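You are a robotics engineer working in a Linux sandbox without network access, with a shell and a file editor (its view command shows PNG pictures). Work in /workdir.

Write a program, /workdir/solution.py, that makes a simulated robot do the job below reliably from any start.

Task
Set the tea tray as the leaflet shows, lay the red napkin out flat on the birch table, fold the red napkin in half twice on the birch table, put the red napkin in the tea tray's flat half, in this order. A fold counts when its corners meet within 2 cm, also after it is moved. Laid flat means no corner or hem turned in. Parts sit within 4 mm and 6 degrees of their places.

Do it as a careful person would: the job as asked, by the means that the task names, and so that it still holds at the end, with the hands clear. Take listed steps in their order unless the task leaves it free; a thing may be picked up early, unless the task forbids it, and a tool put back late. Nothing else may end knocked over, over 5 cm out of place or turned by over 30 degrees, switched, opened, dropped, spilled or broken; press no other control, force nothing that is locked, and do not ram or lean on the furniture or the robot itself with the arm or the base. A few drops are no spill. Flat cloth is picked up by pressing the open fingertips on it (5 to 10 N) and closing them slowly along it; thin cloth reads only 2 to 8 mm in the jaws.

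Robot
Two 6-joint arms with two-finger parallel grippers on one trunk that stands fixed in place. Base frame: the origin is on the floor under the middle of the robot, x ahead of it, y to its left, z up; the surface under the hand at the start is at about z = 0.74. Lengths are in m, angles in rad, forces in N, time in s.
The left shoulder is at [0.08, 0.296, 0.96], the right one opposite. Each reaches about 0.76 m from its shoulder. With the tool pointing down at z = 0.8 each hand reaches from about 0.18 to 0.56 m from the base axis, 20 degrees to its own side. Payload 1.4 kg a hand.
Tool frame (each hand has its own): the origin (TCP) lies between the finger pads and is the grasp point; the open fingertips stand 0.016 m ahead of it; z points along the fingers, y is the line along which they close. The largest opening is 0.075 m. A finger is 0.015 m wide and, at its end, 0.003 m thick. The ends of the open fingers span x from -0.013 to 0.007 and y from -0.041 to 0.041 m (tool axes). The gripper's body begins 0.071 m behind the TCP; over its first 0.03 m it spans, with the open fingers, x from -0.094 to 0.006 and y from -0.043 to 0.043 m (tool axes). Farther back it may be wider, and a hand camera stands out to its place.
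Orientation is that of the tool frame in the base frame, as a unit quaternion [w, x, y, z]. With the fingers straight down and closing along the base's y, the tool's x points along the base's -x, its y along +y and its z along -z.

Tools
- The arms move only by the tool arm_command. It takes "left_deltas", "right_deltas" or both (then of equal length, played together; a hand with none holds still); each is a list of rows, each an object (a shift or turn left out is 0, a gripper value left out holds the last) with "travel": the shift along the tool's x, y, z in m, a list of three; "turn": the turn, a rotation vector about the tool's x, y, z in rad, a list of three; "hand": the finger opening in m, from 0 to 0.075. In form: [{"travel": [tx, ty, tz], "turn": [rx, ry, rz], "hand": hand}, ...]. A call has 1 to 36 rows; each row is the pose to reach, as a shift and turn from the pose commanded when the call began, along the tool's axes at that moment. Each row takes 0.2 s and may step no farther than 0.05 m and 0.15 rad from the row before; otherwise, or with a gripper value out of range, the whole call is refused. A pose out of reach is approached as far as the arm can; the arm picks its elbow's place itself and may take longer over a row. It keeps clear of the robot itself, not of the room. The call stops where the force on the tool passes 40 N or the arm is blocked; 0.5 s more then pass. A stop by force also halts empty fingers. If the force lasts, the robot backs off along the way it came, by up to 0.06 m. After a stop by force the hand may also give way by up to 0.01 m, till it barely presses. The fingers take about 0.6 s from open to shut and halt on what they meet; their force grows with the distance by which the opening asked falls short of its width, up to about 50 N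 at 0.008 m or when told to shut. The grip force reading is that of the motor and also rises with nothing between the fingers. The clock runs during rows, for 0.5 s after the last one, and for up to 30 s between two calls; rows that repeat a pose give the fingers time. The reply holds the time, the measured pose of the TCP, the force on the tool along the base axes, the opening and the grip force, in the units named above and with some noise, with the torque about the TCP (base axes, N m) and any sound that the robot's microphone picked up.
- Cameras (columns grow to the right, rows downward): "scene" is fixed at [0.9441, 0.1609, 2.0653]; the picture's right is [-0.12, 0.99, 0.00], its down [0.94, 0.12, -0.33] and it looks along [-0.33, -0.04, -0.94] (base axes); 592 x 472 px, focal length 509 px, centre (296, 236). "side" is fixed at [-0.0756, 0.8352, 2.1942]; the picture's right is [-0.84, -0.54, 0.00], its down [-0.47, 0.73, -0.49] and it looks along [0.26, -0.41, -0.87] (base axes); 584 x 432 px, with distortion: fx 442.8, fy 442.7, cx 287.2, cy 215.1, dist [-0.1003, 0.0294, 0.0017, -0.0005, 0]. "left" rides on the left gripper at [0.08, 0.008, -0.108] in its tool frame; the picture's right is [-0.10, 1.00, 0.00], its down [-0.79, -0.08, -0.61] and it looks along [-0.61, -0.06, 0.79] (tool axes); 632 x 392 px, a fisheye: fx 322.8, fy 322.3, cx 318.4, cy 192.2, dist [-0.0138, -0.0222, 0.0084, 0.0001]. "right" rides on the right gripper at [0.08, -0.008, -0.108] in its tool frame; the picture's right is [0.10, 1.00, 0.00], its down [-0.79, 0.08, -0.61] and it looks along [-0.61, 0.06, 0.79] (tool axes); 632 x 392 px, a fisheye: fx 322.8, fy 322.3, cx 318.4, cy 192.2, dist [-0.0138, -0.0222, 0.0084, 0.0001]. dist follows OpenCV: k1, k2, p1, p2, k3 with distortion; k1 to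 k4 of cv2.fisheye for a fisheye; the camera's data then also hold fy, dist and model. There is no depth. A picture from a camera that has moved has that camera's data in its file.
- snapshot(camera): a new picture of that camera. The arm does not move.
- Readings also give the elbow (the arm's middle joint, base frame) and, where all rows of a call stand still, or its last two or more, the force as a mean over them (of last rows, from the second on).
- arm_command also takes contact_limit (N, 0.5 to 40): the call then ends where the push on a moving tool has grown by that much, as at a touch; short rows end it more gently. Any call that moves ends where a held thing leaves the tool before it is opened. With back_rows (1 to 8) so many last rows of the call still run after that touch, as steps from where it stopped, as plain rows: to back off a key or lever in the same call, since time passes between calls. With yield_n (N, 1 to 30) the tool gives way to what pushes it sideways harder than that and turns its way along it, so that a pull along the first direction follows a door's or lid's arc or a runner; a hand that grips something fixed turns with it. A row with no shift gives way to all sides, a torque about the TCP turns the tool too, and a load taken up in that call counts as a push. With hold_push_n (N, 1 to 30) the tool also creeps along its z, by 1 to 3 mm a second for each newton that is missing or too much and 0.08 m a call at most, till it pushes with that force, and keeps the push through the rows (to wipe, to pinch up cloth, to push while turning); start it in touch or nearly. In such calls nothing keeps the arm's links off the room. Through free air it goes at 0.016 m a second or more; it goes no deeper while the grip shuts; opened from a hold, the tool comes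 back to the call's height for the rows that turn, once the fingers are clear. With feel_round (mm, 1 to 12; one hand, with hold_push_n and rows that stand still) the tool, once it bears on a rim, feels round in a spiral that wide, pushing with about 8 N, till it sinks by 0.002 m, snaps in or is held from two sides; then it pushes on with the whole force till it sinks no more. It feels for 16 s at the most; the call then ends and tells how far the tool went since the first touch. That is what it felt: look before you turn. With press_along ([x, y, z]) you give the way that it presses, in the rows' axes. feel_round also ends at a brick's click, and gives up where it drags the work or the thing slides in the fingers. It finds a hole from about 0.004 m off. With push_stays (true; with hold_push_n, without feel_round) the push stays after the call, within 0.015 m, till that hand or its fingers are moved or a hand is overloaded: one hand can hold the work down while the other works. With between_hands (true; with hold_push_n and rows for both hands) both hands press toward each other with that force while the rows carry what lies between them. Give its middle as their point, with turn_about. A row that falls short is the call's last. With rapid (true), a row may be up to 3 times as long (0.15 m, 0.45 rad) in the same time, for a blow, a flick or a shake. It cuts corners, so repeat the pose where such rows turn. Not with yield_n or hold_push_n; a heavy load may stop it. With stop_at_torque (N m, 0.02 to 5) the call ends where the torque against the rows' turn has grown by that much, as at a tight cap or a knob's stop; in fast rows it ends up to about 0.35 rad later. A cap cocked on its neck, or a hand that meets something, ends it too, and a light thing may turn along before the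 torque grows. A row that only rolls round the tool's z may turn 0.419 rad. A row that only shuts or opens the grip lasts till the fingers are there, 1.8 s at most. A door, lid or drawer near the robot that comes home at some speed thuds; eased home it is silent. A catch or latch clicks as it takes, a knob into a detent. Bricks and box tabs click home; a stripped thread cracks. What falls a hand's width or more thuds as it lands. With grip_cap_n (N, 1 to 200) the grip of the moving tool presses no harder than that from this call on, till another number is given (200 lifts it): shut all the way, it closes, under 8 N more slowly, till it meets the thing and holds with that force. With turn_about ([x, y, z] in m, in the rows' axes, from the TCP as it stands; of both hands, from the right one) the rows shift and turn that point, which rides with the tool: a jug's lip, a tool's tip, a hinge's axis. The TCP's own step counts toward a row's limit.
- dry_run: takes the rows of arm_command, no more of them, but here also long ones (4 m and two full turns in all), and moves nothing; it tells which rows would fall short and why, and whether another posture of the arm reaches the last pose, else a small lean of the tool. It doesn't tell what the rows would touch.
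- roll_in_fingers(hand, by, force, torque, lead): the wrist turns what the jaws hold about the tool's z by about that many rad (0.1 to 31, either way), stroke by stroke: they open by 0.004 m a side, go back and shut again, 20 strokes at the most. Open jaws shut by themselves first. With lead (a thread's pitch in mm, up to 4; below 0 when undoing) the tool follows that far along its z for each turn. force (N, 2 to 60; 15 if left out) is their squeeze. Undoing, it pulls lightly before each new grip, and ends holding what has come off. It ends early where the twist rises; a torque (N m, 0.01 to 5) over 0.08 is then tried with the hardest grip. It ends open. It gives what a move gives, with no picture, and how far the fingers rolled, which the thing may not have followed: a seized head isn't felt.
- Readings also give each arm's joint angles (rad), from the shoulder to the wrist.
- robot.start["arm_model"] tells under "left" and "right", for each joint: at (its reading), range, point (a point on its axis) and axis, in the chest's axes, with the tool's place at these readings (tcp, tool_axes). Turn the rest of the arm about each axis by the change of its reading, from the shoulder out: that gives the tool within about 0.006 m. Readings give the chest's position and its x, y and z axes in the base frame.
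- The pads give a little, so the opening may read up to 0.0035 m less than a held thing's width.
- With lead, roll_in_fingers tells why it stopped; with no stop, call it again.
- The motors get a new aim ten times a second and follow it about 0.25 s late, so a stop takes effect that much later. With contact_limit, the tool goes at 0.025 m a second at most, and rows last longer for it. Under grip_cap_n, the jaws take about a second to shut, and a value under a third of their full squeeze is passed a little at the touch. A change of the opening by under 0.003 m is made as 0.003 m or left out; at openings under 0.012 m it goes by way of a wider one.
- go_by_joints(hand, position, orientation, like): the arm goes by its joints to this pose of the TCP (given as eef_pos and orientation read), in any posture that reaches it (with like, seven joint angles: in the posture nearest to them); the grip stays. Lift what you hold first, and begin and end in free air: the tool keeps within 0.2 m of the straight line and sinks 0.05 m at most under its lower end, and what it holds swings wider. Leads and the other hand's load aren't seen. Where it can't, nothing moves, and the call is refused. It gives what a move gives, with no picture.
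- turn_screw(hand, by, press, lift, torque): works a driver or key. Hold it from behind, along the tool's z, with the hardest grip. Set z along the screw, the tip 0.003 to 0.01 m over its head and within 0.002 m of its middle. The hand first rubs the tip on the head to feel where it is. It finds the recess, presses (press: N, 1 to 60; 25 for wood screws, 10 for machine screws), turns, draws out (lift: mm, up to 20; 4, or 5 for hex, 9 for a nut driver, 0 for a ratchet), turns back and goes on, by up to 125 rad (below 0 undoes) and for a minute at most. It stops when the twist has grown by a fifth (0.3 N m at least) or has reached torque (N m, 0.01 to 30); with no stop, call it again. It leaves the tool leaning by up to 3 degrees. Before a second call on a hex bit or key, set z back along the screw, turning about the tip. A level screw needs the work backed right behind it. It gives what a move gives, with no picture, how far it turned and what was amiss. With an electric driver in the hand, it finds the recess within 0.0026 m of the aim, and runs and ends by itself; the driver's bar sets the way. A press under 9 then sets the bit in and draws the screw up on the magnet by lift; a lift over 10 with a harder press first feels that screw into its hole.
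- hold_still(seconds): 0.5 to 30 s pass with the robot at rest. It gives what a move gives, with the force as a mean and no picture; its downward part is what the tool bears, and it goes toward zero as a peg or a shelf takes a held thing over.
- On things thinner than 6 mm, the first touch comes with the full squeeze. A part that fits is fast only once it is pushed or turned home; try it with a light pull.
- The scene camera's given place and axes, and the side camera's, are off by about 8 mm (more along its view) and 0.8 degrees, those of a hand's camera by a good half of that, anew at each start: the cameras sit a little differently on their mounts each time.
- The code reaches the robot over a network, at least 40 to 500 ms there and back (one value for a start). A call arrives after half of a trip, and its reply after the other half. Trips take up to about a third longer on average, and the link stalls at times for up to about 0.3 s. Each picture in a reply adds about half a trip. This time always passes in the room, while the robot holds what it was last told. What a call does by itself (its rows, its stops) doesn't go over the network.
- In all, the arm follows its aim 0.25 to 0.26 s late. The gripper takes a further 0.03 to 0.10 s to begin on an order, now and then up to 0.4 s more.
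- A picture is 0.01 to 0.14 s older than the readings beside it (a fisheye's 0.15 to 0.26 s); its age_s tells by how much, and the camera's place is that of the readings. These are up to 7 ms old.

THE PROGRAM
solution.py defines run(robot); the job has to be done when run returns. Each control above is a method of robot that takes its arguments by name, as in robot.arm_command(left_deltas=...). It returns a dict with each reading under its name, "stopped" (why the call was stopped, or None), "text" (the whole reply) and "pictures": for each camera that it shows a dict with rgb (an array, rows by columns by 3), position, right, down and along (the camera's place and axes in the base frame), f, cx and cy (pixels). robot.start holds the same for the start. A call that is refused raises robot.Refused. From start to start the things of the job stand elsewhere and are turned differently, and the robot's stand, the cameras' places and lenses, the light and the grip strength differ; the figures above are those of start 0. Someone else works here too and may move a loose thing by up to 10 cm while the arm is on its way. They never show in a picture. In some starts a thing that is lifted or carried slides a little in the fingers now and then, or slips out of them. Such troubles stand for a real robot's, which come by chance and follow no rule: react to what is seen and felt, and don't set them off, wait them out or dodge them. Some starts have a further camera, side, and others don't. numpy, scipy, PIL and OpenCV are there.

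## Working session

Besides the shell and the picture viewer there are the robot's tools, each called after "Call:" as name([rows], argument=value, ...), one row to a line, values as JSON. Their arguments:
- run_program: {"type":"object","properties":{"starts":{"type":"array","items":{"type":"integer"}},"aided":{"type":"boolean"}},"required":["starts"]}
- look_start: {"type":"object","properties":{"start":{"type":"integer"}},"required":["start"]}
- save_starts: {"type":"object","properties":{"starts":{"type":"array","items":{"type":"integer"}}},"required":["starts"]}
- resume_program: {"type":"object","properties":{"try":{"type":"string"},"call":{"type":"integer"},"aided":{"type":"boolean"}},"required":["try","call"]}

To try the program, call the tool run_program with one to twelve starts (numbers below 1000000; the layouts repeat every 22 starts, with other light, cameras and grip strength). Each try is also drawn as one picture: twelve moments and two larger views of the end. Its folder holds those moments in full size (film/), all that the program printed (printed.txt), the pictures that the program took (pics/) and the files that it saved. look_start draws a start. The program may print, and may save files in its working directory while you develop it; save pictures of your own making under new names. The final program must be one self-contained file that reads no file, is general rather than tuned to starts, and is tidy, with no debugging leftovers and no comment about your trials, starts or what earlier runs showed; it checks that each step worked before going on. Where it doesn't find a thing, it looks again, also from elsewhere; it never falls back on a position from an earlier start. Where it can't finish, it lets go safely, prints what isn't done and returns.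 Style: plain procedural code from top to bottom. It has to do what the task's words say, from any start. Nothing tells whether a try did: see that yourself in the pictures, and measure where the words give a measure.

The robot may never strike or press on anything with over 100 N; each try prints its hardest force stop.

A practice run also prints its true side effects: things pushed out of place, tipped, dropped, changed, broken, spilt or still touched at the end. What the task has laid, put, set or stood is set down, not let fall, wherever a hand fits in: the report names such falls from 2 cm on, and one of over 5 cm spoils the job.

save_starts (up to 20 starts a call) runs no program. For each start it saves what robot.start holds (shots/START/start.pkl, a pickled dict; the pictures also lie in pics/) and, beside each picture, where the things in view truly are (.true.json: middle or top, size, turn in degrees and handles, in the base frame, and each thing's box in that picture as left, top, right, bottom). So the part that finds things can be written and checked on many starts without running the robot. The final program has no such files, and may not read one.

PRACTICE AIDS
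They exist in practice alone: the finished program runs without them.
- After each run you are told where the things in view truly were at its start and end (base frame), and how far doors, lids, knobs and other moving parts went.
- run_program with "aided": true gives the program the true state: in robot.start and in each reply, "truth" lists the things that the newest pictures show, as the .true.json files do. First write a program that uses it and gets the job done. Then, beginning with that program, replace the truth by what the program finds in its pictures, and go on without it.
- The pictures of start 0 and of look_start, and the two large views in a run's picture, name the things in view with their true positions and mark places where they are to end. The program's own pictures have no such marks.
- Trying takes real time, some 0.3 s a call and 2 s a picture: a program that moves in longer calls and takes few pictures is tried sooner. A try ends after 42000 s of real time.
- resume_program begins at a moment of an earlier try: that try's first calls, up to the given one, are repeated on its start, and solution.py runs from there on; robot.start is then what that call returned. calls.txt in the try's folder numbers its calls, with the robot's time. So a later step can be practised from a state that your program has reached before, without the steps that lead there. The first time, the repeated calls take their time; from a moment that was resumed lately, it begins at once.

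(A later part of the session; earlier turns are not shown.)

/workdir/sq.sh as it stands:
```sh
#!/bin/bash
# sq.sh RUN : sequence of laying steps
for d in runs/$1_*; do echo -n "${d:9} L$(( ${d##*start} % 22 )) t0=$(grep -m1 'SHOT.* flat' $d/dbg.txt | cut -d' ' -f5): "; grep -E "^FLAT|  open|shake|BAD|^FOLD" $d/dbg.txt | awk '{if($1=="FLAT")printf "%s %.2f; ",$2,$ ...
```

```bash
cd /workdir && cat src/f_hands.py
```

```text
# ---------------------------------------------------------------- planning moves with cloth

PINCH = 0.055                              # the opening from which a pleat is taken up
STROKE = 0.004                             # the opening with which cloth is stroked
STIFFNESS = np.array([340, 350, 350, 35, 18, 12])       # of the joints, in N m per rad
GIVE = 0.00015                             # of the links, in m per N


def fingertips(spot, azimuth, lean, level=0.0):
    """The tool's pose when its fingertips are `level` over a spot of the table."""
    axes = tool(azimuth, lean)
    return pose((spot[0], spot[1], TABLE_Z + level) - axes @ (np.clip(0.04 * lean, -0.006, 0.007), 0, TIP), axes)


TURNS, LEANS = (values.ravel() * DEG for values in np.meshgrid(np.arange(0, 360, 15), np.r_[-40:41:10, 48]))
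SLIDING = 2 * np.maximum(np.abs(LEANS) - 12 * DEG, 0) ** 2       # the fault of fingers that slide as they press
BODY_POINTS = np.vstack([HAND_POINTS[HAND_POINTS[:, 2] < -0.02], box_corners((-0.08, -0.005), (-0.035, 0.035), (-0.2,))])
# Balls (x, y, z, radius) that hold a hand and its camera.
HAND_BALLS = np.vstack([(-0.003, 0, 0.002, 0.016), (-0.012, 0, -0.025, 0.025), (-0.028, 0, -0.052, 0.033),
                        np.c_[box_corners((-0.022, -0.066), (-0.018, 0.018), (-0.095,)), [0.032] * 4],
                        (-0.044, 0, -0.13, 0.045), (0.025, 0, -0.12, 0.015), (0.05, 0, -0.12, 0.015), (0.088, 0, -0.118, 0.025)])


def arm_balls(w, hand, frames):
    """Balls that hold an arm from its elbow on, its wrist's motor last, for many tool poses: their middles and radii."""
    arm = w["arms"][hand]
    swing, lift, elbow, bend = solve_joints(arm, frames).T[:4, :, None]
    out, pitch = np.c_[toward(arm["signs"][0] * swing[:, 0]), 0 * swing], bend + lift + elbow - np.pi / 2
    wrist = at_each(frames, arm["wrist"][None])[:, 0]
    knuckle = wrist - arm["link"] * (np.cos(pitch) * out - np.sin(pitch) * UP)
    motor = knuckle + (wrist - knuckle) / 3 + 0.06 * (np.sin(pitch) * out + np.cos(pitch) * UP)
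    elbow = (arm["base"] + arm["shoulder"][0] * out + arm["shoulder"][2] * UP
             + arm["upper"] * (np.sin(lift) * out + np.cos(lift) * UP))
    links = np.concatenate([np.linspace(elbow, knuckle, 6, axis=1), np.linspace(wrist, knuckle, 2, False, axis=1)], 1)
    return (np.concatenate([links, at_each(frames, HAND_BALLS[:, :3]), motor[:, None]], 1),
            np.r_[[0.048] * 8, HAND_BALLS[:, 3], 0.032])


def apart_marks(w, frames):
    """Marks for how far the arms keep apart, with each of the left one's tool poses and each of the right one's."""
    (left, radii), (right, _) = (arm_balls(w, hand, np.array(frames[hand])) for hand in HANDS)
    gaps = cdist(left.reshape(-1, 3), right.reshape(-1, 3)).reshape(len(left), len(radii), len(right), len(radii))
    gaps -= radii + radii[:, None, None]
    return np.minimum(gaps[:, :-1, :, :-1].min((1, 3)) / 0.025 - 0.7, gaps.min((1, 3)) / 0.004)


def pose_marks(w, hand, frames):
    """Marks for tool poses: 1 where the arm is well within its range and clear of things, below 0 where it isn't."""
    points = at_each(frames, BODY_POINTS)
    x, y, z = np.moveaxis(apply(inverse(on_table(w["places"]["table"])), points), -1, 0)
    leaflet, bench = np.max([-x, -0.18 - y, z - 0.28], 0).min(-1), np.maximum(y + TABLE[1] + 0.08, z - 0.2).min(-1)
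    gaps = np.min([clearance(w, points), plate_clearance(points), leaflet, bench], 0)
    return np.minimum(np.minimum(joint_room(w, hand, frames) / 0.12, gaps / 0.012), 1)


TIP_POSES = np.array([fingertips((0, 0), turn + np.pi / 2, lean, -TABLE_Z) for turn, lean in zip(TURNS, LEANS)])


def tool_choices(w, hand, spot, closing=0.0, level=0.0, roll=(0, 0, 0), which=slice(None)):
    """Poses with the fingertips on a spot, for each lean and each turn from a closing direction; and their marks."""
    frames = pose(np.r_[spot, TABLE_Z + level], rot(roll) @ rot(closing * UP)) @ TIP_POSES[which]
    return frames, pose_marks(w, hand, frames) - 0.3 * LEANS[which] ** 2


def stances(w, spots, closings, faults, level=0.0, roll=(0, 0, 0)):
    """The likeliest of each hand's tool choices, given their faults: indices, poses, and a mark for each pair.

    A hand with no spot stays where it is.
    """
    indices, frames, marks = {}, {}, {}
    for hand in HANDS:
        indices[hand], frames[hand], marks[hand] = np.zeros(1, int), aim(w, hand)[None], np.ones(1)
        if hand in spots:
            which = np.flatnonzero(faults[hand] < 1)
            poses, worth = tool_choices(w, hand, spots[hand], closings[hand], level, roll, which)
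            best = np.argsort(faults[hand][which] - worth)[:max(1, min(40, np.sum(worth > 0)))]
            indices[hand], frames[hand], marks[hand] = which[best], poses[best], worth[best]
    return indices, frames, np.minimum(np.minimum.outer(marks["left"], marks["right"]), apart_marks(w, frames))


def reaching(w, hand, targets, enough=1):
    """Poses in the air, with the fingers pointed farther outward where the arm needs that; and their marks."""
    tips, pitches = at_each(targets, TIP * UP[None]), np.arange(0, 80, 5) * DEG
    turns = pitches[:, None] * unit(np.cross(tips - w["arms"][hand]["base"], UP))
    poses = np.repeat(targets[:, None], len(pitches), 1)
    poses[..., :3, 3] -= tips
    poses[..., :3, :] = Rotation.from_rotvec(turns.reshape(-1, 3)).as_matrix().reshape(turns.shape + (3,)) @ poses[..., :3, :]
    poses[..., :3, 3] += tips
    marks = pose_marks(w, hand, poses.reshape(-1, 4, 4)).reshape(poses.shape[:2])
    best = np.arange(len(targets)), (np.minimum(marks, enough) - 0.5 * pitches).argmax(1)
    return poses[best], marks[best]


def routes_of(w, starts, ends, turn, trail, steps):
    """Poses that take the hands from `starts` to `ends`, turning round each other by `turn`.

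    A step is the share of the way, a shift along `trail` and a rise.
    """
    first, last = (np.mean([frame[:3, 3] for frame in frames.values()], 0) for frames in (starts, ends))
    return {hand: [starts[hand], *reaching(w, hand, np.array([
        pose(first + share * (last - first) + np.r_[ahead * trail, up], rot(share * turn * UP))
        @ between(pose(-first) @ starts[hand], inverse(pose(last, rot(turn * UP))) @ ends[hand], share)
        for share, ahead, up in steps]))[0]] for hand in starts}


def route_mark(w, routes):
    """A mark for moving one or both hands through their lists of poses."""
    count = max(map(len, routes.values()))
    apart_mark = np.diag(apart_marks(w, {hand: routes.get(hand, [aim(w, hand)] * count) for hand in HANDS})).min()
    return min(apart_mark, *(pose_marks(w, hand, np.array(route)).min() for hand, route in routes.items()))


def with_risk(mark):
    """A mark, lowered further where it leaves little room for corrections."""
    return mark - 2 * np.maximum(0.35 - mark, 0)


def plan_carry(w, spots, closings, choices, strictness, level=0.008):
    """The best way to take cloth at `spots` (one per hand) and bring it to one of `choices`.

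    A choice is its worth, the hands' spots and closing directions at the end, the cloth's turn, the direction in
    which it trails, the rotation vector by which the fingers are then tilted, and the steps of the route.
    `strictness` weighs the left and the right hand's keeping to their closing directions, not twisting the cloth,
    and not swinging it in its own plane. Returns a mark and the routes.
    """
    askew = {hand: weight * wrapped(TURNS, np.pi) ** 2 + SLIDING for hand, weight in zip(HANDS, strictness)}
    twisted = (strictness[2] * wrapped(TURNS - TURNS[:, None]) ** 2
               + strictness[3] * ((LEANS - LEANS[:, None]) * np.cos(TURNS)) ** 2)
    taken, firsts, taking = stances(w, spots, closings, askew)
    pairs = np.argwhere(taking > 0)
    best = (-np.inf, None)
    for worth, ends, directions, turn, trail, tilt, steps in sorted(choices, key=lambda choice: -choice[0]):
        if not len(pairs) or worth + taking.max() <= best[0]:
            break
        faults = {hand: (hand in spots) * (askew[hand][:, None] + twisted)[taken[hand]] for hand in HANDS}
        laid, lasts, laying = stances(w, ends, directions, {hand: faults[hand].min(0) for hand in ends}, level, tilt)
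        if worth + laying.max() <= best[0] or laying.max() <= 0:
            continue
        _, ahead, up = max(map(tuple, steps))
        left, right = (reaching(w, hand, pose(np.r_[ahead * trail, up]) @ lasts[hand])[1] + 9 * (hand not in spots) for hand in HANDS)
        laying = np.minimum(laying, np.minimum.outer(left, right))
        left, right = (faults[hand][:, laid[hand]][pairs[:, side]] for side, hand in enumerate(HANDS))
        worths = worth - (left[:, :, None] + right[:, None]) / 2
        hopes = worths + with_risk(np.minimum(taking[taking > 0][:, None, None], np.where(laying > 0, laying, -np.inf)))
        for _ in range(5):
            pair, *last = where = np.unravel_index(hopes.argmax(), hopes.shape)
            if hopes[where] <= best[0]:
                break
            routes = routes_of(w, *({hand: frames[hand][picks[HANDS.index(hand)]] for hand in spots}
                                    for frames, picks in ((firsts, pairs[pair]), (lasts, last))), turn, trail, steps)
            mark = route_mark(w, routes)
            found = min(hopes[where], worths[where] + with_risk(mark))
            if mark > 0 and found > best[0]:
                best = (found, routes)
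            alike = [np.cos(turns[:, None] - turns) > 0.7 for hand in HANDS for turns in (TURNS[taken[hand]], TURNS[laid[hand]])]
            hopes[np.ix_(alike[0][pairs[pair, 0], pairs[:, 0]] & alike[2][pairs[pair, 1], pairs[:, 1]],
                         alike[1][last[0]], alike[3][last[1]])] = -np.inf
    return best


def plan_slide(w, paths, closings=None):
    """The best routes for sliding fingertips through lists of spots on the table, and a mark for them.

    `closings` gives the direction in which the fingers are to close at each spot.
    """
    count, frames, marks = max(map(len, paths.values())), {}, {}
    faults = SLIDING / 2 + 0.1 * LEANS ** 2 + bool(closings) * wrapped(TURNS, np.pi) ** 2
    for hand in HANDS:
        frames[hand], marks[hand] = np.tile(aim(w, hand), (count, 1, 1, 1)), np.ones(1)
        if hand in paths:
            poses, worths = zip(*(tool_choices(w, hand, *stop) for stop in zip(paths[hand], closings or [0] * count)))
            worth = np.min(worths, 0)
            worth = np.where(worth > -0.1, 0.1 * worth + np.minimum(worth, 0.5) - faults, -np.inf)
            best = np.argsort(-worth)[:60]
            frames[hand], marks[hand] = np.array(poses)[:, best], worth[best]
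    gaps = np.min([apart_marks(w, {hand: frames[hand][stop] for hand in HANDS}) for stop in range(count)], 0)
    pairs = np.minimum(np.where(gaps > 0, gaps, -np.inf), np.minimum.outer(*marks.values()))
    pairs += 0.01 * np.add.outer(*marks.values()) - 0.05 * np.maximum(2 - gaps, 0)
    picks = dict(zip(HANDS, np.unravel_index(pairs.argmax(), pairs.shape)))
    return pairs.max(), {hand: list(frames[hand][:, picks[hand]]) for hand in paths}


def go_high(w, targets, width, level=TRAVEL_Z):
    """Take hands to their poses by the high route: together, or one by one where they might meet. True if they are there."""
    for way in ((1, 0, 0), (0, 1, 0.5), (1, 1, 1), None):
        routes = {hand: high_route(w, hand, target, level) for hand, target in targets.items()}
        turns = [list(routes)]
        if len(routes) > 1:
            marks = np.minimum(apart_marks(w, {hand: [aim(w, hand)] + routes[hand] for hand in HANDS}), 2)
            orders = [np.diag(marks), np.r_[marks[:, 0], marks[-1]], np.r_[marks[0], marks[:, -1]]]
            turns = [turns, [["left"], ["right"]], [["right"], ["left"]]][np.argmax([order.mean() for order in orders])]
        if all([move_hands(w, {hand: routes[hand] for hand in turn}, grips={hand: width for hand in turn}, rest=1)
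                for turn in turns]):
            return True
        for hand in targets if way else ():
            outward = np.multiply(way, (1, np.sign(w["arms"][hand]["base"][1]), 1))
            move(w, hand, shifted(aim(w, hand), 0.04 * outward), speed=0.08)
    return False


# ---------------------------------------------------------------- handling cloth

def settle(w, hands=HANDS):
    come_to_rest(w)
    w["commanded"].update({hand: read_pose(w, hand) for hand in hands})


def tip_of(frame):
    return apply(frame, UP * TIP)


def has_cloth(w, hand):
    return 0.0009 < opening(w, hand) < 0.02


def cloth_shift(w, view, red, spot):
    """How far the cloth round a spot lies from where a map has it, as a picture shows it; also how well that fits."""
    xs, ys = map_axes(w)
    row, column = int((spot[0] - xs[0]) / CELL), int((spot[1] - ys[0]) / CELL)
    seen = np.pad(red_map(w, view), 100)[row + 60:row + 141, column + 60:column + 141]
    known = np.pad(red, 100)[row + 35:row + 166, column + 35:column + 166]
    fits = cv2.matchTemplate(known, seen, cv2.TM_CCORR) / max(1, np.abs(seen).sum())
    shifts = -grid((25 * CELL, CELL), (25 * CELL, CELL))
    best = np.argmax(fits.ravel() - np.linalg.norm(shifts, axis=1))
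    return shifts[best], fits.ravel()[best]


def poised(w, hand, target):
    """A pose in the air over one on the cloth."""
    return reaching(w, hand, shifted(target, 0.06 * UP)[None], 0.2)[0][0]


def hover(w, targets, red, width, smooth=False):
    """Bring the fingertips over their poses on the cloth. Returns the poses as corrected by a look, or None if the
    cloth isn't as the map has it. A `smooth` napkin's outline tells each hand exactly where it is."""
    if not go_high(w, {hand: poised(w, hand, target) for hand, target in targets.items()}, width):
        return None
    come_to_rest(w)
    if smooth and has_moved(w, red):
        return None
    targets, hems = dict(targets), hems_of(napkin_outline(w, red))
    for hand, target in targets.items():
        view = look(w, hand, *[hems] * smooth)
        shift, fits = cloth_shift(w, view, red, tip_of(target))
        print("  cloth shift", hand, np.round(shift * 1000), round(float(fits), 2))  #DBG
        if fits < 0.7:
            return None
        targets[hand] = target if smooth else shifted(target, np.r_[shift, 0])
    for level in (0.025, 0.011)[:1 + smooth]:
        if not move_hands(w, {hand: [shifted(target, level * UP)] for hand, target in targets.items()}, 0.04):
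            return None
        settle(w, targets)
    return targets


def has_moved(w, red):
    """Whether the napkin now shows where a map has none of it."""
    fresh = (red_map(w, take(w, w["fixed"][0])) > 0) & (cv2.dilate(red, np.ones((7, 7), np.uint8)) < 0)
    print("  fresh red", fresh.sum() * CELL ** 2 * 1e4)  #DBG
    return fresh.sum() * CELL ** 2 > 0.0008


def pressing(w, hand, frame, force):
    """The pose to ask for so that fingertips that touch the table in a pose press straight down on it."""
    arm = w["arms"][hand]
    q = solve_joints(arm, frame)
    heights = np.array([tip_of(forward(arm, q + step)[0])[2] for step in 1e-4 * np.eye(7, 6)])
    bent = forward(arm, q - force * (heights[:6] - heights[6]) / 1e-4 / STIFFNESS)[0]
    return shifted(bent @ inverse(forward(arm, q)[0]) @ frame, -GIVE * force * UP)


def press(w, targets, force):
    """Press fingertips on the cloth, from just over it, both alike. Returns the poses in which they touch it."""
    touching, aims = dict(targets), dict(targets)
    print("  above", {hand[0]: np.round((tip_of(hand_pose(w, hand)) - tip_of(targets[hand])) * 1000, 1) for hand in targets})  #DBG
    for push in np.multiply(force, (0.5, 0.8, 1.1)):
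        move_hands(w, {hand: [pressing(w, hand, frame, push)] for hand, frame in aims.items()}, 0.03, rest=2)
        for hand, frame in touching.items():
            now, tip = hand_pose(w, hand), tip_of(aims[hand])
            off = tip_of(now) - tip_of(frame)
            rise, levelling = (off[2] + GIVE * push) * UP, rot(0.7 * now[2, 1] * np.cross(UP, now[:3, 1]))
            touching[hand] = shifted(frame, rise)
            aims[hand] = pose(tip + rise - off * (0.7, 0.7, 0), levelling) @ shifted(aims[hand], -tip)
        print("  press", {hand[0]: (np.round((tip_of(hand_pose(w, hand)) - tip_of(targets[hand])) * 1000, 1), w["reading"][hand + "_ft_force"][2], round(float(np.arcsin(hand_pose(w, hand)[2, 1]) / DEG), 1)) for hand in targets})  #DBG
    return touching


def pinch(w, targets, force, eased=False):
    """Press open fingertips on the cloth and close them slowly along it. If `eased`, they shut only once they are off
    the table, so that no second pleat springs up beside them. Returns each hand's pressing pose and its opening before."""
    touching = press(w, targets, force)
    pressed = {hand: (aim(w, hand), opening(w, hand)) for hand in targets}
    lifted = {hand: [shifted(frame, (0.003 + 0.001 * eased) * UP)] for hand, frame in touching.items()}
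    widths = [{hand: share * width for hand, (_, width) in pressed.items()} for share in np.r_[np.linspace(1, 0, 8)[1:], 0]]
    while len(widths) > 3 * eased:
        play(w, {hand: [frame] for hand, (frame, _) in pressed.items()}, widths.pop(0), grip_cap_n=200)
    move_hands(w, lifted, 0.05, rest=2 * eased)
    for grips in widths:
        play(w, lifted, grips)
    print("  pinch", {hand[0]: (opening(w, hand), np.round((tip_of(hand_pose(w, hand)) - tip_of(touching[hand])) * 1000, 1)) for hand in touching})  #DBG
    return pressed


def unpinch(w, pressed):
    """Let pleats go by opening the fingers while they press on them, which spreads them out again."""
    pressed = {hand: pressed[hand] for hand in pressed if has_cloth(w, hand)}
    if pressed:
        shares = np.r_[0, np.linspace(0, 1, 8)]
        move_hands(w, {hand: [frame] for hand, (frame, _) in pressed.items()}, 0.03)
        play(w, {hand: [frame] * len(shares) for hand, (frame, _) in pressed.items()},
             {hand: shares * width for hand, (_, width) in pressed.items()})
        move_hands(w, {hand: [shifted(hand_pose(w, hand), 0.008 * UP)] for hand in pressed}, 0.05)


def withdraw(w, hands, width=0.02):
    """Open the fingers a little and draw them back from the cloth."""
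    play(w, {hand: [aim(w, hand)] * 2 for hand in hands}, {hand: max(width, opening(w, hand)) for hand in hands})
    routes = {}
    for hand in hands:
        ways = unit(np.linspace(-aim(w, hand)[:3, 2], UP + (0.4, 0, 0), 6))
        frames = near_poses(aim(w, hand), 0.05 * ways)
        routes[hand] = [frames[np.argmax(np.minimum(pose_marks(w, hand, frames), 0.5) - 0.02 * np.arange(6))]]
    move_hands(w, routes, speed=0.06)
    settle(w, hands)


def let_down(w, hands):
    """Let go of a crease: the finger on the side where the cloth trails stays, the other one moves away over the table
    as far as there is room."""
    paths, widths = {}, {}
    for hand in hands:
        closing = aim(w, hand)[:3, 1]
        away = np.r_[-np.sign(closing[:2] @ w["trail"]) * closing[:2], abs(closing[2])]
        for wide in (0.04, 0.03, 0.022, 0.015):
            widths[hand] = np.linspace(0, wide, 6)[1:]
            paths[hand] = [shifted(aim(w, hand), width / 2 * away) for width in widths[hand]]
            points = apply(paths[hand][-1], hand_points(wide + 0.02))
            if clearance(w, points[points[:, 2] > TABLE_Z]) > 0:
                break
    print("  let down", [width[-1] for width in widths.values()])  #DBG
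    for row in range(5):
        play(w, {hand: [paths[hand][row]] for hand in hands}, {hand: widths[hand][row] for hand in hands})


def take_cloth(w, red, routes, force, width=PINCH, smooth=False, eased=False):
    """Pinch the cloth where the routes begin. True if each hand holds it; else it is left lying."""
    targets = hover(w, {hand: route[0] for hand, route in routes.items()}, red, width, smooth)
    if targets is None:
        return False
    pressed = pinch(w, targets, force, eased)
    if holding(w, routes):
        return True
    unpinch(w, pressed)
    withdraw(w, list(routes))
    return False


def slide(w, red, options, closings=None):
    """Press fingertips on the cloth and slide it along the table. Of the `options`, each a list of spots per hand,
    an early one that is well within reach is taken. With `closings` the fingers are open. True if it was done."""
    plans = [plan_slide(w, paths, closings) for paths in options]
    mark, routes = plans[np.argmax([plan[0] - 0.03 * rank for rank, plan in enumerate(plans)])]
    print("  slide", round(mark, 2), describe(routes), {h[0]: np.round(table_coords(w, [apply(p, UP * TIP)[:2] for p in r]), 2).tolist() for h, r in routes.items()})  #DBG
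    width = OPEN if closings else STROKE
    targets = mark > -np.inf and hover(w, {hand: route[0] for hand, route in routes.items()}, red, width)
    if not targets or not move_hands(w, {hand: [shifted(targets[hand], 0.006 * UP)] for hand in routes}, 0.04):
        return False
    for hand, route in routes.items():
        lagging = route[:-1] + [shifted(route[-1], 0.01 * unit(route[-1][:3, 3] - route[-2][:3, 3]))]
        routes[hand] = [shifted(step, (aim(w, hand) - route[0])[:3, 3]) for step in lagging]
    length = sum(max(apart(*route[leg:leg + 2])[0] for route in routes.values()) for leg in range(len(lagging) - 1))
    paths = rows_along(routes, max(0.04, length / 5))
    done = play(w, {hand: routes[hand][:1] * 7 + path[:29] for hand, path in paths.items()}, hold_push_n=4 if closings else 3)
    withdraw(w, list(routes), width)
    return done


def span(w, where):
    return np.subtract(*(apply(where(w, hand), UP * TIP) for hand in HANDS))


def pull_taut(w, routes, lag):
    """Part the hands till the cloth holds them back by `lag`; returns the routes, kept that far apart."""
    settle(w)
    for _ in range(7):
        step = 0.007 * unit(span(w, aim))
        move_hands(w, {hand: [shifted(aim(w, hand), side * step)] for hand, side in zip(HANDS, (1, -1))}, 0.05, rest=3)
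        if np.linalg.norm(span(w, aim)) - np.linalg.norm(span(w, hand_pose)) > lag or not holding(w, HANDS):
            break
    planned = np.subtract(*(apply(routes[hand][-1], UP * TIP) for hand in HANDS))
    step = (unit(planned) * np.linalg.norm(span(w, aim)) - planned) / 2
    print("  taut", _, np.round(np.linalg.norm([span(w, aim), span(w, hand_pose), planned], axis=1) * 1000))  #DBG
    return {hand: [shifted(frame, side * step) for frame in routes[hand]] for hand, side in zip(HANDS, (1, -1))}


def holding(w, hands):
    return all(has_cloth(w, hand) for hand in hands)


def carry(w, routes, speed, lag=0):
    """Follow routes with the cloth, pulling it taut at their highest step. True if it was held all the way.

    If it slips from one hand, the other still lays it down.
    """
    top = 1 + max(range(len(routes["left" if "left" in routes else "right"])),
                  key=lambda index: round(min(apply(route[index], UP * TIP)[2] for route in routes.values()), 2) + index * 1e-4)
    done = move_hands(w, {hand: route[1:top] for hand, route in routes.items()}, speed, rest=2)
    routes = {hand: route[top:] for hand, route in routes.items()}
    if lag and holding(w, routes):
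        routes = pull_taut(w, routes, lag)
    shot(w, "hang", list(routes))  #DBG
    for _ in range(3):
        if move_hands(w, routes, 0.8 * speed, rest=2):
            return done and holding(w, routes)
        done, routes = False, {hand: route[-1:] for hand, route in routes.items()}
    return False
```

```bash
cd /workdir && ./sq.sh 146; ./sq.sh 145
```

```text
start474 L12 t0=734:  .36; spread .69; comb .69; lay .75; dip .99; FOLD1; FOLD2; 
start475 L13 t0=658:  .36; spread .66; comb .88; lay .34; draw .34; spread .34; comb .42; lay .41; draw .47; lay .43; draw .43; miss .41; spread .42; comb .45; lay .30; draw .30; 
start476 L14 t0=678:  .35; spread .67; comb .77; lay .71; dip 1.00; draw 1.00; FOLD1; FOLD2; 
start477 L15 t0=672:  .31; spread .67; comb .80; lay .74; dip .95; push .86; dip 1.00; FOLD1; FOLD2; 
start478 L16 t0=657:  .28; spread .65; comb .88; lay .77; dip .98; FOLD1; FOLD2; 
start479 L17 t0=1036:  .27; spread .51; comb .72; draw .74; lay .71; draw .91; turn .59; 
start480 L18 t0=658:  .28; spread .39; comb .48; draw .69; draw .69; miss .73; comb .80; lay .85; dip .95; push .83; dip 1.00; FOLD1; FOLD2; 
start481 L19 t0=881:  .32; spread .44; comb .63; lay .81; draw .91; turn .69; comb .82; turn .66; comb .84; 
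start482 L20 t0=767:  .33; spread .70; comb .94; draw .96; push .83; dip .99; FOLD1; FOLD2; 
start483 L21 t0=612:  .34; spread .74; comb .86; lay .78; dip .87; push .73; dip 1.00; draw .98; FOLD1; FOLD2; FOLD2; FOLD2; BAD second; shake 1.0;  .21; spread .28; comb .27; lay .50; 
start490 L6 t0=601:  .31; spread .64; comb .77; lay .41; draw .42; lay .60; draw .62; miss .56; comb .64; lay .68; draw .67; lay .76; dip .99; draw .99; FOLD1; FOLD2; 
start492 L8 t0=711:  .32; spread .69; comb .66; lay .71; dip .99; FOLD1; FOLD2; BAD second; shake 1.0;  .21; spread .22; comb .23; 
start462 L0 t0=594:  .32; spread .58; comb .71; lay .72; dip .99; FOLD1; FOLD2; 
start463 L1 t0=645:  .34; spread .47; comb .67; draw .81; lay .69; dip .99; FOLD1; FOLD2; 
start464 L2 t0=764:  .34; spread .63; comb .78; lay .72; dip .99; FOLD1; FOLD2; BAD second; shake 1.0;  .30; spread .35; comb .43; draw .41; spread .42; comb .44; lay .72; dip .98; FOLD1; FOLD2; 
start465 L3 t0=529:  .33; spread .81; comb .78; lay .69; dip 1.01; FOLD1; FOLD2; 
start466 L4 t0=898:  .35; spread .69; comb .73; lay .69; dip 1.02; draw 1.00; FOLD1; FOLD2; 
start467 L5 t0=631:  .35; spread .51; comb .64; lay .69; dip .98; FOLD1; FOLD2; 
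start468 L6 t0=684:  .29; spread .63; comb .90; draw .90; turn .73; comb .87; lay .70; dip 1.01; draw 1.00; FOLD1; FOLD2; FOLD2; FOLD2; FOLD2; FOLD2; BAD second; open -0.46;  .32; draw .33; spread .34; comb .38; lay .52; draw .81; draw .81; turn .51; comb .70; draw .80; miss .80; comb .94; push .83; dip .99; draw .97; FOLD1; BAD first; open -0.4; open -0.4; shake .82;  .33; spread .42; comb .51; draw .51; lay .62; dip .93; draw .99; turn .95; turn .85; comb .99; stroke .99; stroke .99; push .85; dip 1.00; draw .99; push .84; dip .97; draw .99; push .83; dip .97; draw .98; push .83; dip .96; draw .98; lay .69; dip 1.01; draw .97; turn .80; comb .85; lay .73; dip 1.00; FOLD1; FOLD2; 
start469 L7 t0=819:  .28; spread .50; comb .73; draw .78; draw .81; lay .68; dip .99; draw .99; FOLD1; FOLD2; BAD second; shake 1.0;  .31; spread .38; comb .38; draw .42; spread .48; comb .48; miss .48; comb .48; miss .48; comb .48; miss .48; comb .48; miss .48; comb .48; miss .48; comb .48; miss .48; comb .48; miss .48; comb .48; miss .48; comb .48; miss .48; comb .48; miss .48; comb .48; miss .48; comb .48; miss .48; comb .48; miss .48; comb .48; miss .48; comb .48; miss .48; comb .48; 
start470 L8 t0=608:  .32; spread .69; comb .67; lay .73; dip .99; FOLD1; FOLD2; BAD second; shake 1.0;  .35; spread .63; comb .77; lay .30; draw .30; spread .33; comb .37; 
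start471 L9 t0=652:  .34; spread .77; comb .90; push .84; dip .99; FOLD1; FOLD2; 
start472 L10 t0=691:  .34; spread .59; comb .77; draw .86; lay .78; draw .96; lay .76; dip 1.01; FOLD1; FOLD2; BAD second; open -0.59; open -0.59; shake .98;  .20; spread .23; comb .26; lay .23; draw .23; spread .24; comb .22; lay .21; draw .26; spread .27; comb .33; draw .30; spread .33; comb .30; draw .50; draw .52; lay .41; draw .55; lay .44; draw .52; lay .34; draw .33; spread .48; 
start473 L11 t0=864:  .35; spread .62; comb .64; lay .73; dip .99; FOLD1; FOLD2; FOLD2; FOLD2; FOLD2; FOLD2; BAD second; open -0.35; open -0.37; shake -inf; shake -inf;  .20; spread .49; comb .45; miss .45; comb .37; spread .37; comb .37; draw .37; spread .49; comb .49; miss .49; comb .49; miss .49; comb .49; miss .49; comb .49; miss .49; comb .49; miss .49; comb .49; miss .49; comb .49; miss .49; comb .49; miss .49; comb .49; miss .49; comb .49; miss .49; comb .49; miss .49; comb .49; miss .49; comb .49; miss .49; comb .49; 
```

```bash
cd /workdir && for s in 475 490; do echo == $s; awk '/FLAT \[.comb/{c++} c==1' runs/146_start$s/dbg.txt | head -32 | cut -c1-220; done
```

```text
== 475
FLAT ['comb'] 0.876 [321. 311. 288. 276.] [ 8.  7. 11. 47.] 37 far flat False
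  hem 0.55 [[0.03, -0.14], [0.04, -0.44]] 1.0 {'l': [(-86, 0), (-90, 0)], 'r': [(-266, 0), (90, 0)]}
  hem 0.47 [[0.04, -0.44], [0.34, -0.41]] -inf None
  hem 0.05 [[0.27, -0.17], [0.03, -0.14]] 0.51 {'r': [(42, 20), (90, 20)], 'l': [(-163, 0), (-75, 0)]}
  hem 0.04 [[0.34, -0.41], [0.27, -0.17]] 0.35 {'r': [(-262, 0), (-90, 0)], 'l': [(77, 30), (-75, 10)]}
  look 499 [ 0.  0.  1. 25.] [-0.7 -1.3 -2.1  0.8 -0.1 -0.8  0.   0.   0.   0.   0. ]
  cloth shift left [-2. -0.] 0.99
  look 500 [ 1.    8.    0.61 11.  ] [ 6.   1.8 -1.7  0.2  8.9  7.6 -0.   0.1  0.1  0.   0. ]
  cloth shift right [-0. -0.] 0.99
  above {'l': array([-0.3,  1.3, 30. ]), 'r': array([ 0.1, -1.3, 27.7])}
  press {'l': (array([-1. ,  1.3, -1.1]), 6.7, -0.0), 'r': (array([-3.3, -2.7,  1.4]), 12.7, 0.7)}
  press {'l': (array([-1. ,  1.3, -1.6]), 7.8, -0.2), 'r': (array([-2.9, -1.8,  1.6]), 12.0, 0.7)}
  press {'l': (array([-1.2,  1.4, -1.7]), 9.7, -0.2), 'r': (array([-2.8, -0.5,  1.6]), 15.0, 0.8)}
  !! 511 762.6 ['stopped in row 1 (right hand): the held thing left the tool; the commanded pose is now the measured one']
  pinch {'l': (0.0019, array([1.7, 0.9, 0.8])), 'r': (0.007, array([ 1.2, -0.5,  1.1]))}
  !! 522 780.0 ['stopped in row 3 (right hand): the held thing left the tool; the commanded pose is now the measured one']
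  taut 4 [307. 307. 240.]
SHOT 523 hang t 780 open 0.16 top 297 sides [152, 82, 230, 181] diag [101, 253] z [69, 1, 16, 241] w [19, 0]
  lying False 74
SHOT 528 laid t 788 open 0.34 top 54 sides [106, 93, 194, 228] diag [56, 272] z [37, 4, 1, 1] w [19, 0]
SHOT 536 flat t 800 open 0.36 top 52 sides [106, 93, 196, 232] diag [56, 271] z [36, 4, 1, 1] w [749, 749]
CHECKPOINT flat3 call 536 t 799.5
FLAT ['lay'] 0.345 [263. 166. 142. 380.] [99.  6. 20. 11.] 26 far flat False
  slide 0.61 {'r': [(0, 10), (0, 10)]} {'r': [[0.22, -0.17], [0.22, -0.17], [0.27, -0.27]]}
  look 540 [  0.95 168.     0.66  23.  ] [ 0.2 -0.3 -1.9 -0.7 -1.  -5.5 -0.2 -0.  -1.8  0.   0. ]
  cloth shift right [ 4. -0.] 0.84
SHOT 552 flat t 829 open 0.35 top 36 sides [86, 74, 187, 227] diag [50, 242] z [25, 1, 1, 1] w [749, 749]
CHECKPOINT flat4 call 552 t 829.4
FLAT ['draw'] 0.342 [290. 138. 128. 364.] [98. 10. 10.  7.] 27 far flat False
  slide 0.62 {'r': [(75, 0), (75, 0)]} {'r': [[0.09, -0.26], [0.08, -0.49]]}
  look 556 [ 0.    0.    0.69 18.  ] [ 4.3  1.7 -3.5 -8.3  0.7 -1.6  0.   0.   0.   0.   0. ]
  cloth shift right [ 8. 12.] 0.96
== 490
FLAT ['comb'] 0.77 [227. 246. 314. 353.] [ 3. 36.  1. 41.] 31 far flat False
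  hem 0.82 [[0.32, -0.25], [0.05, -0.13]] 0.06 {'r': [(-10, 30), (-255, 21)], 'l': [(-9, 20), (59, 15)]}
  hem 0.55 [[0.05, -0.13], [0.01, -0.43]] 1.0 {'l': [(-101, 0), (-90, 0)], 'r': [(81, 0), (90, 0)]}
  look 471 [ 0.5   4.    0.58 29.  ] [  0.5   2.9  -0.6 -11.8   1.8   2.2  -0.   -0.   -0.    0.    0. ]
  cloth shift right [ 4. -4.] 0.93
  look 472 [  0.94 103.     0.67  44.  ] [-4.7 -1.6  1.9  3.8 -0.2  0.8  0.4 -0.6  0.5  0.   0. ]
  cloth shift left [-2. -4.] 0.99
  above {'r': array([-1.4, -2. , 29.2]), 'l': array([-1.3, -1. , 29.6])}
  press {'r': (array([-0.2,  0.8, -0.9]), 6.2, -0.3), 'l': (array([-2.9,  2.2,  0. ]), 10.4, 0.4)}
  press {'r': (array([ 2.2,  0.2, -1.5]), 8.6, 0.2), 'l': (array([-0.2,  1. , -0.4]), 12.4, 0.2)}
  press {'r': (array([ 1.8,  0.4, -2.5]), 10.4, 0.4), 'l': (array([-0.5,  0.7, -0.7]), 15.4, 0.3)}
  pinch {'r': (0.0024, array([4.6, 1.8, 3.9])), 'l': (0.0022, array([ 4.3, -1.9,  1.4]))}
  taut 1 [226. 207. 234.]
SHOT 492 hang t 718 open 0.16 top 313 sides [141, 187, 213, 162] diag [253, 217] z [265, 132, 59, 264] w [22, 24]
  lying True 24
SHOT 497 laid t 726 open 0.33 top 64 sides [128, 107, 89, 159] diag [126, 191] z [12, 23, 1, 13] w [22, 24]
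SHOT 505 flat t 738 open 0.43 top 39 sides [139, 104, 98, 176] diag [145, 198] z [25, 22, 1, 1] w [745, 748]
CHECKPOINT flat3 call 505 t 737.9
FLAT ['lay'] 0.415 [260. 219. 119. 232.] [20.  3.  1. 10.] 17 far flat False
  slide 0.58 {'r': [(0, 20), (0, 20)]} {'r': [[0.13, -0.36], [0.13, -0.36], [0.25, -0.27]]}
  look 509 [  0.96 150.     0.45  14.  ] [ 0.6 -1.8 -0.6 -1.4  2.4 -7.3  0.2 -0.  -0.4  0.   0. ]
  cloth shift right [-0.  2.] 0.91
SHOT 521 flat t 767 open 0.44 top 40 sides [137, 102, 102, 178] diag [145, 199] z [25, 21, 1, 1] w [745, 748]
CHECKPOINT flat4 call 521 t 766.7
FLAT ['draw'] 0.42 [239. 125. 211. 257.] [24.  2.  9.  6.] 15 far flat False
  hem 0.3 [[0.14, -0.14], [0.12, -0.39]] 0.88 {'l': [(-136, 10), (-90, 10)], 'r': [(-76, 20), (-90, 20)]}
  hem 0.12 [[0.32, -0.36], [0.14, -0.14]] 0.17 {'r': [(69, 30), (-90, 20)], 'l': [(-16, 20), (75, 20)]}
  hem 0.11 [[0.12, -0.39], [0.32, -0.36]] -4.3 {'l': [(-175, 40), (-120, 10)], 'r': [(-1, 30), (-90, 30)]}
  hem 0.05 [[0.32, -0.36], [0.29, -0.2]] -inf None
  look 526 [ 0.    0.    0.66 29.  ] [ 1.9  1.1  2.8 -0.1 -0.7 -3.7  0.   0.   0.   0.   0. ]
  cloth shift left [-4. -0.] 0.95
  look 527 [ 0.  0.  1. 13.] [-0.9 -0.1 -0.8 -5.4 -6.6  6.8  0.   0.   0.   0.   0. ]
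```

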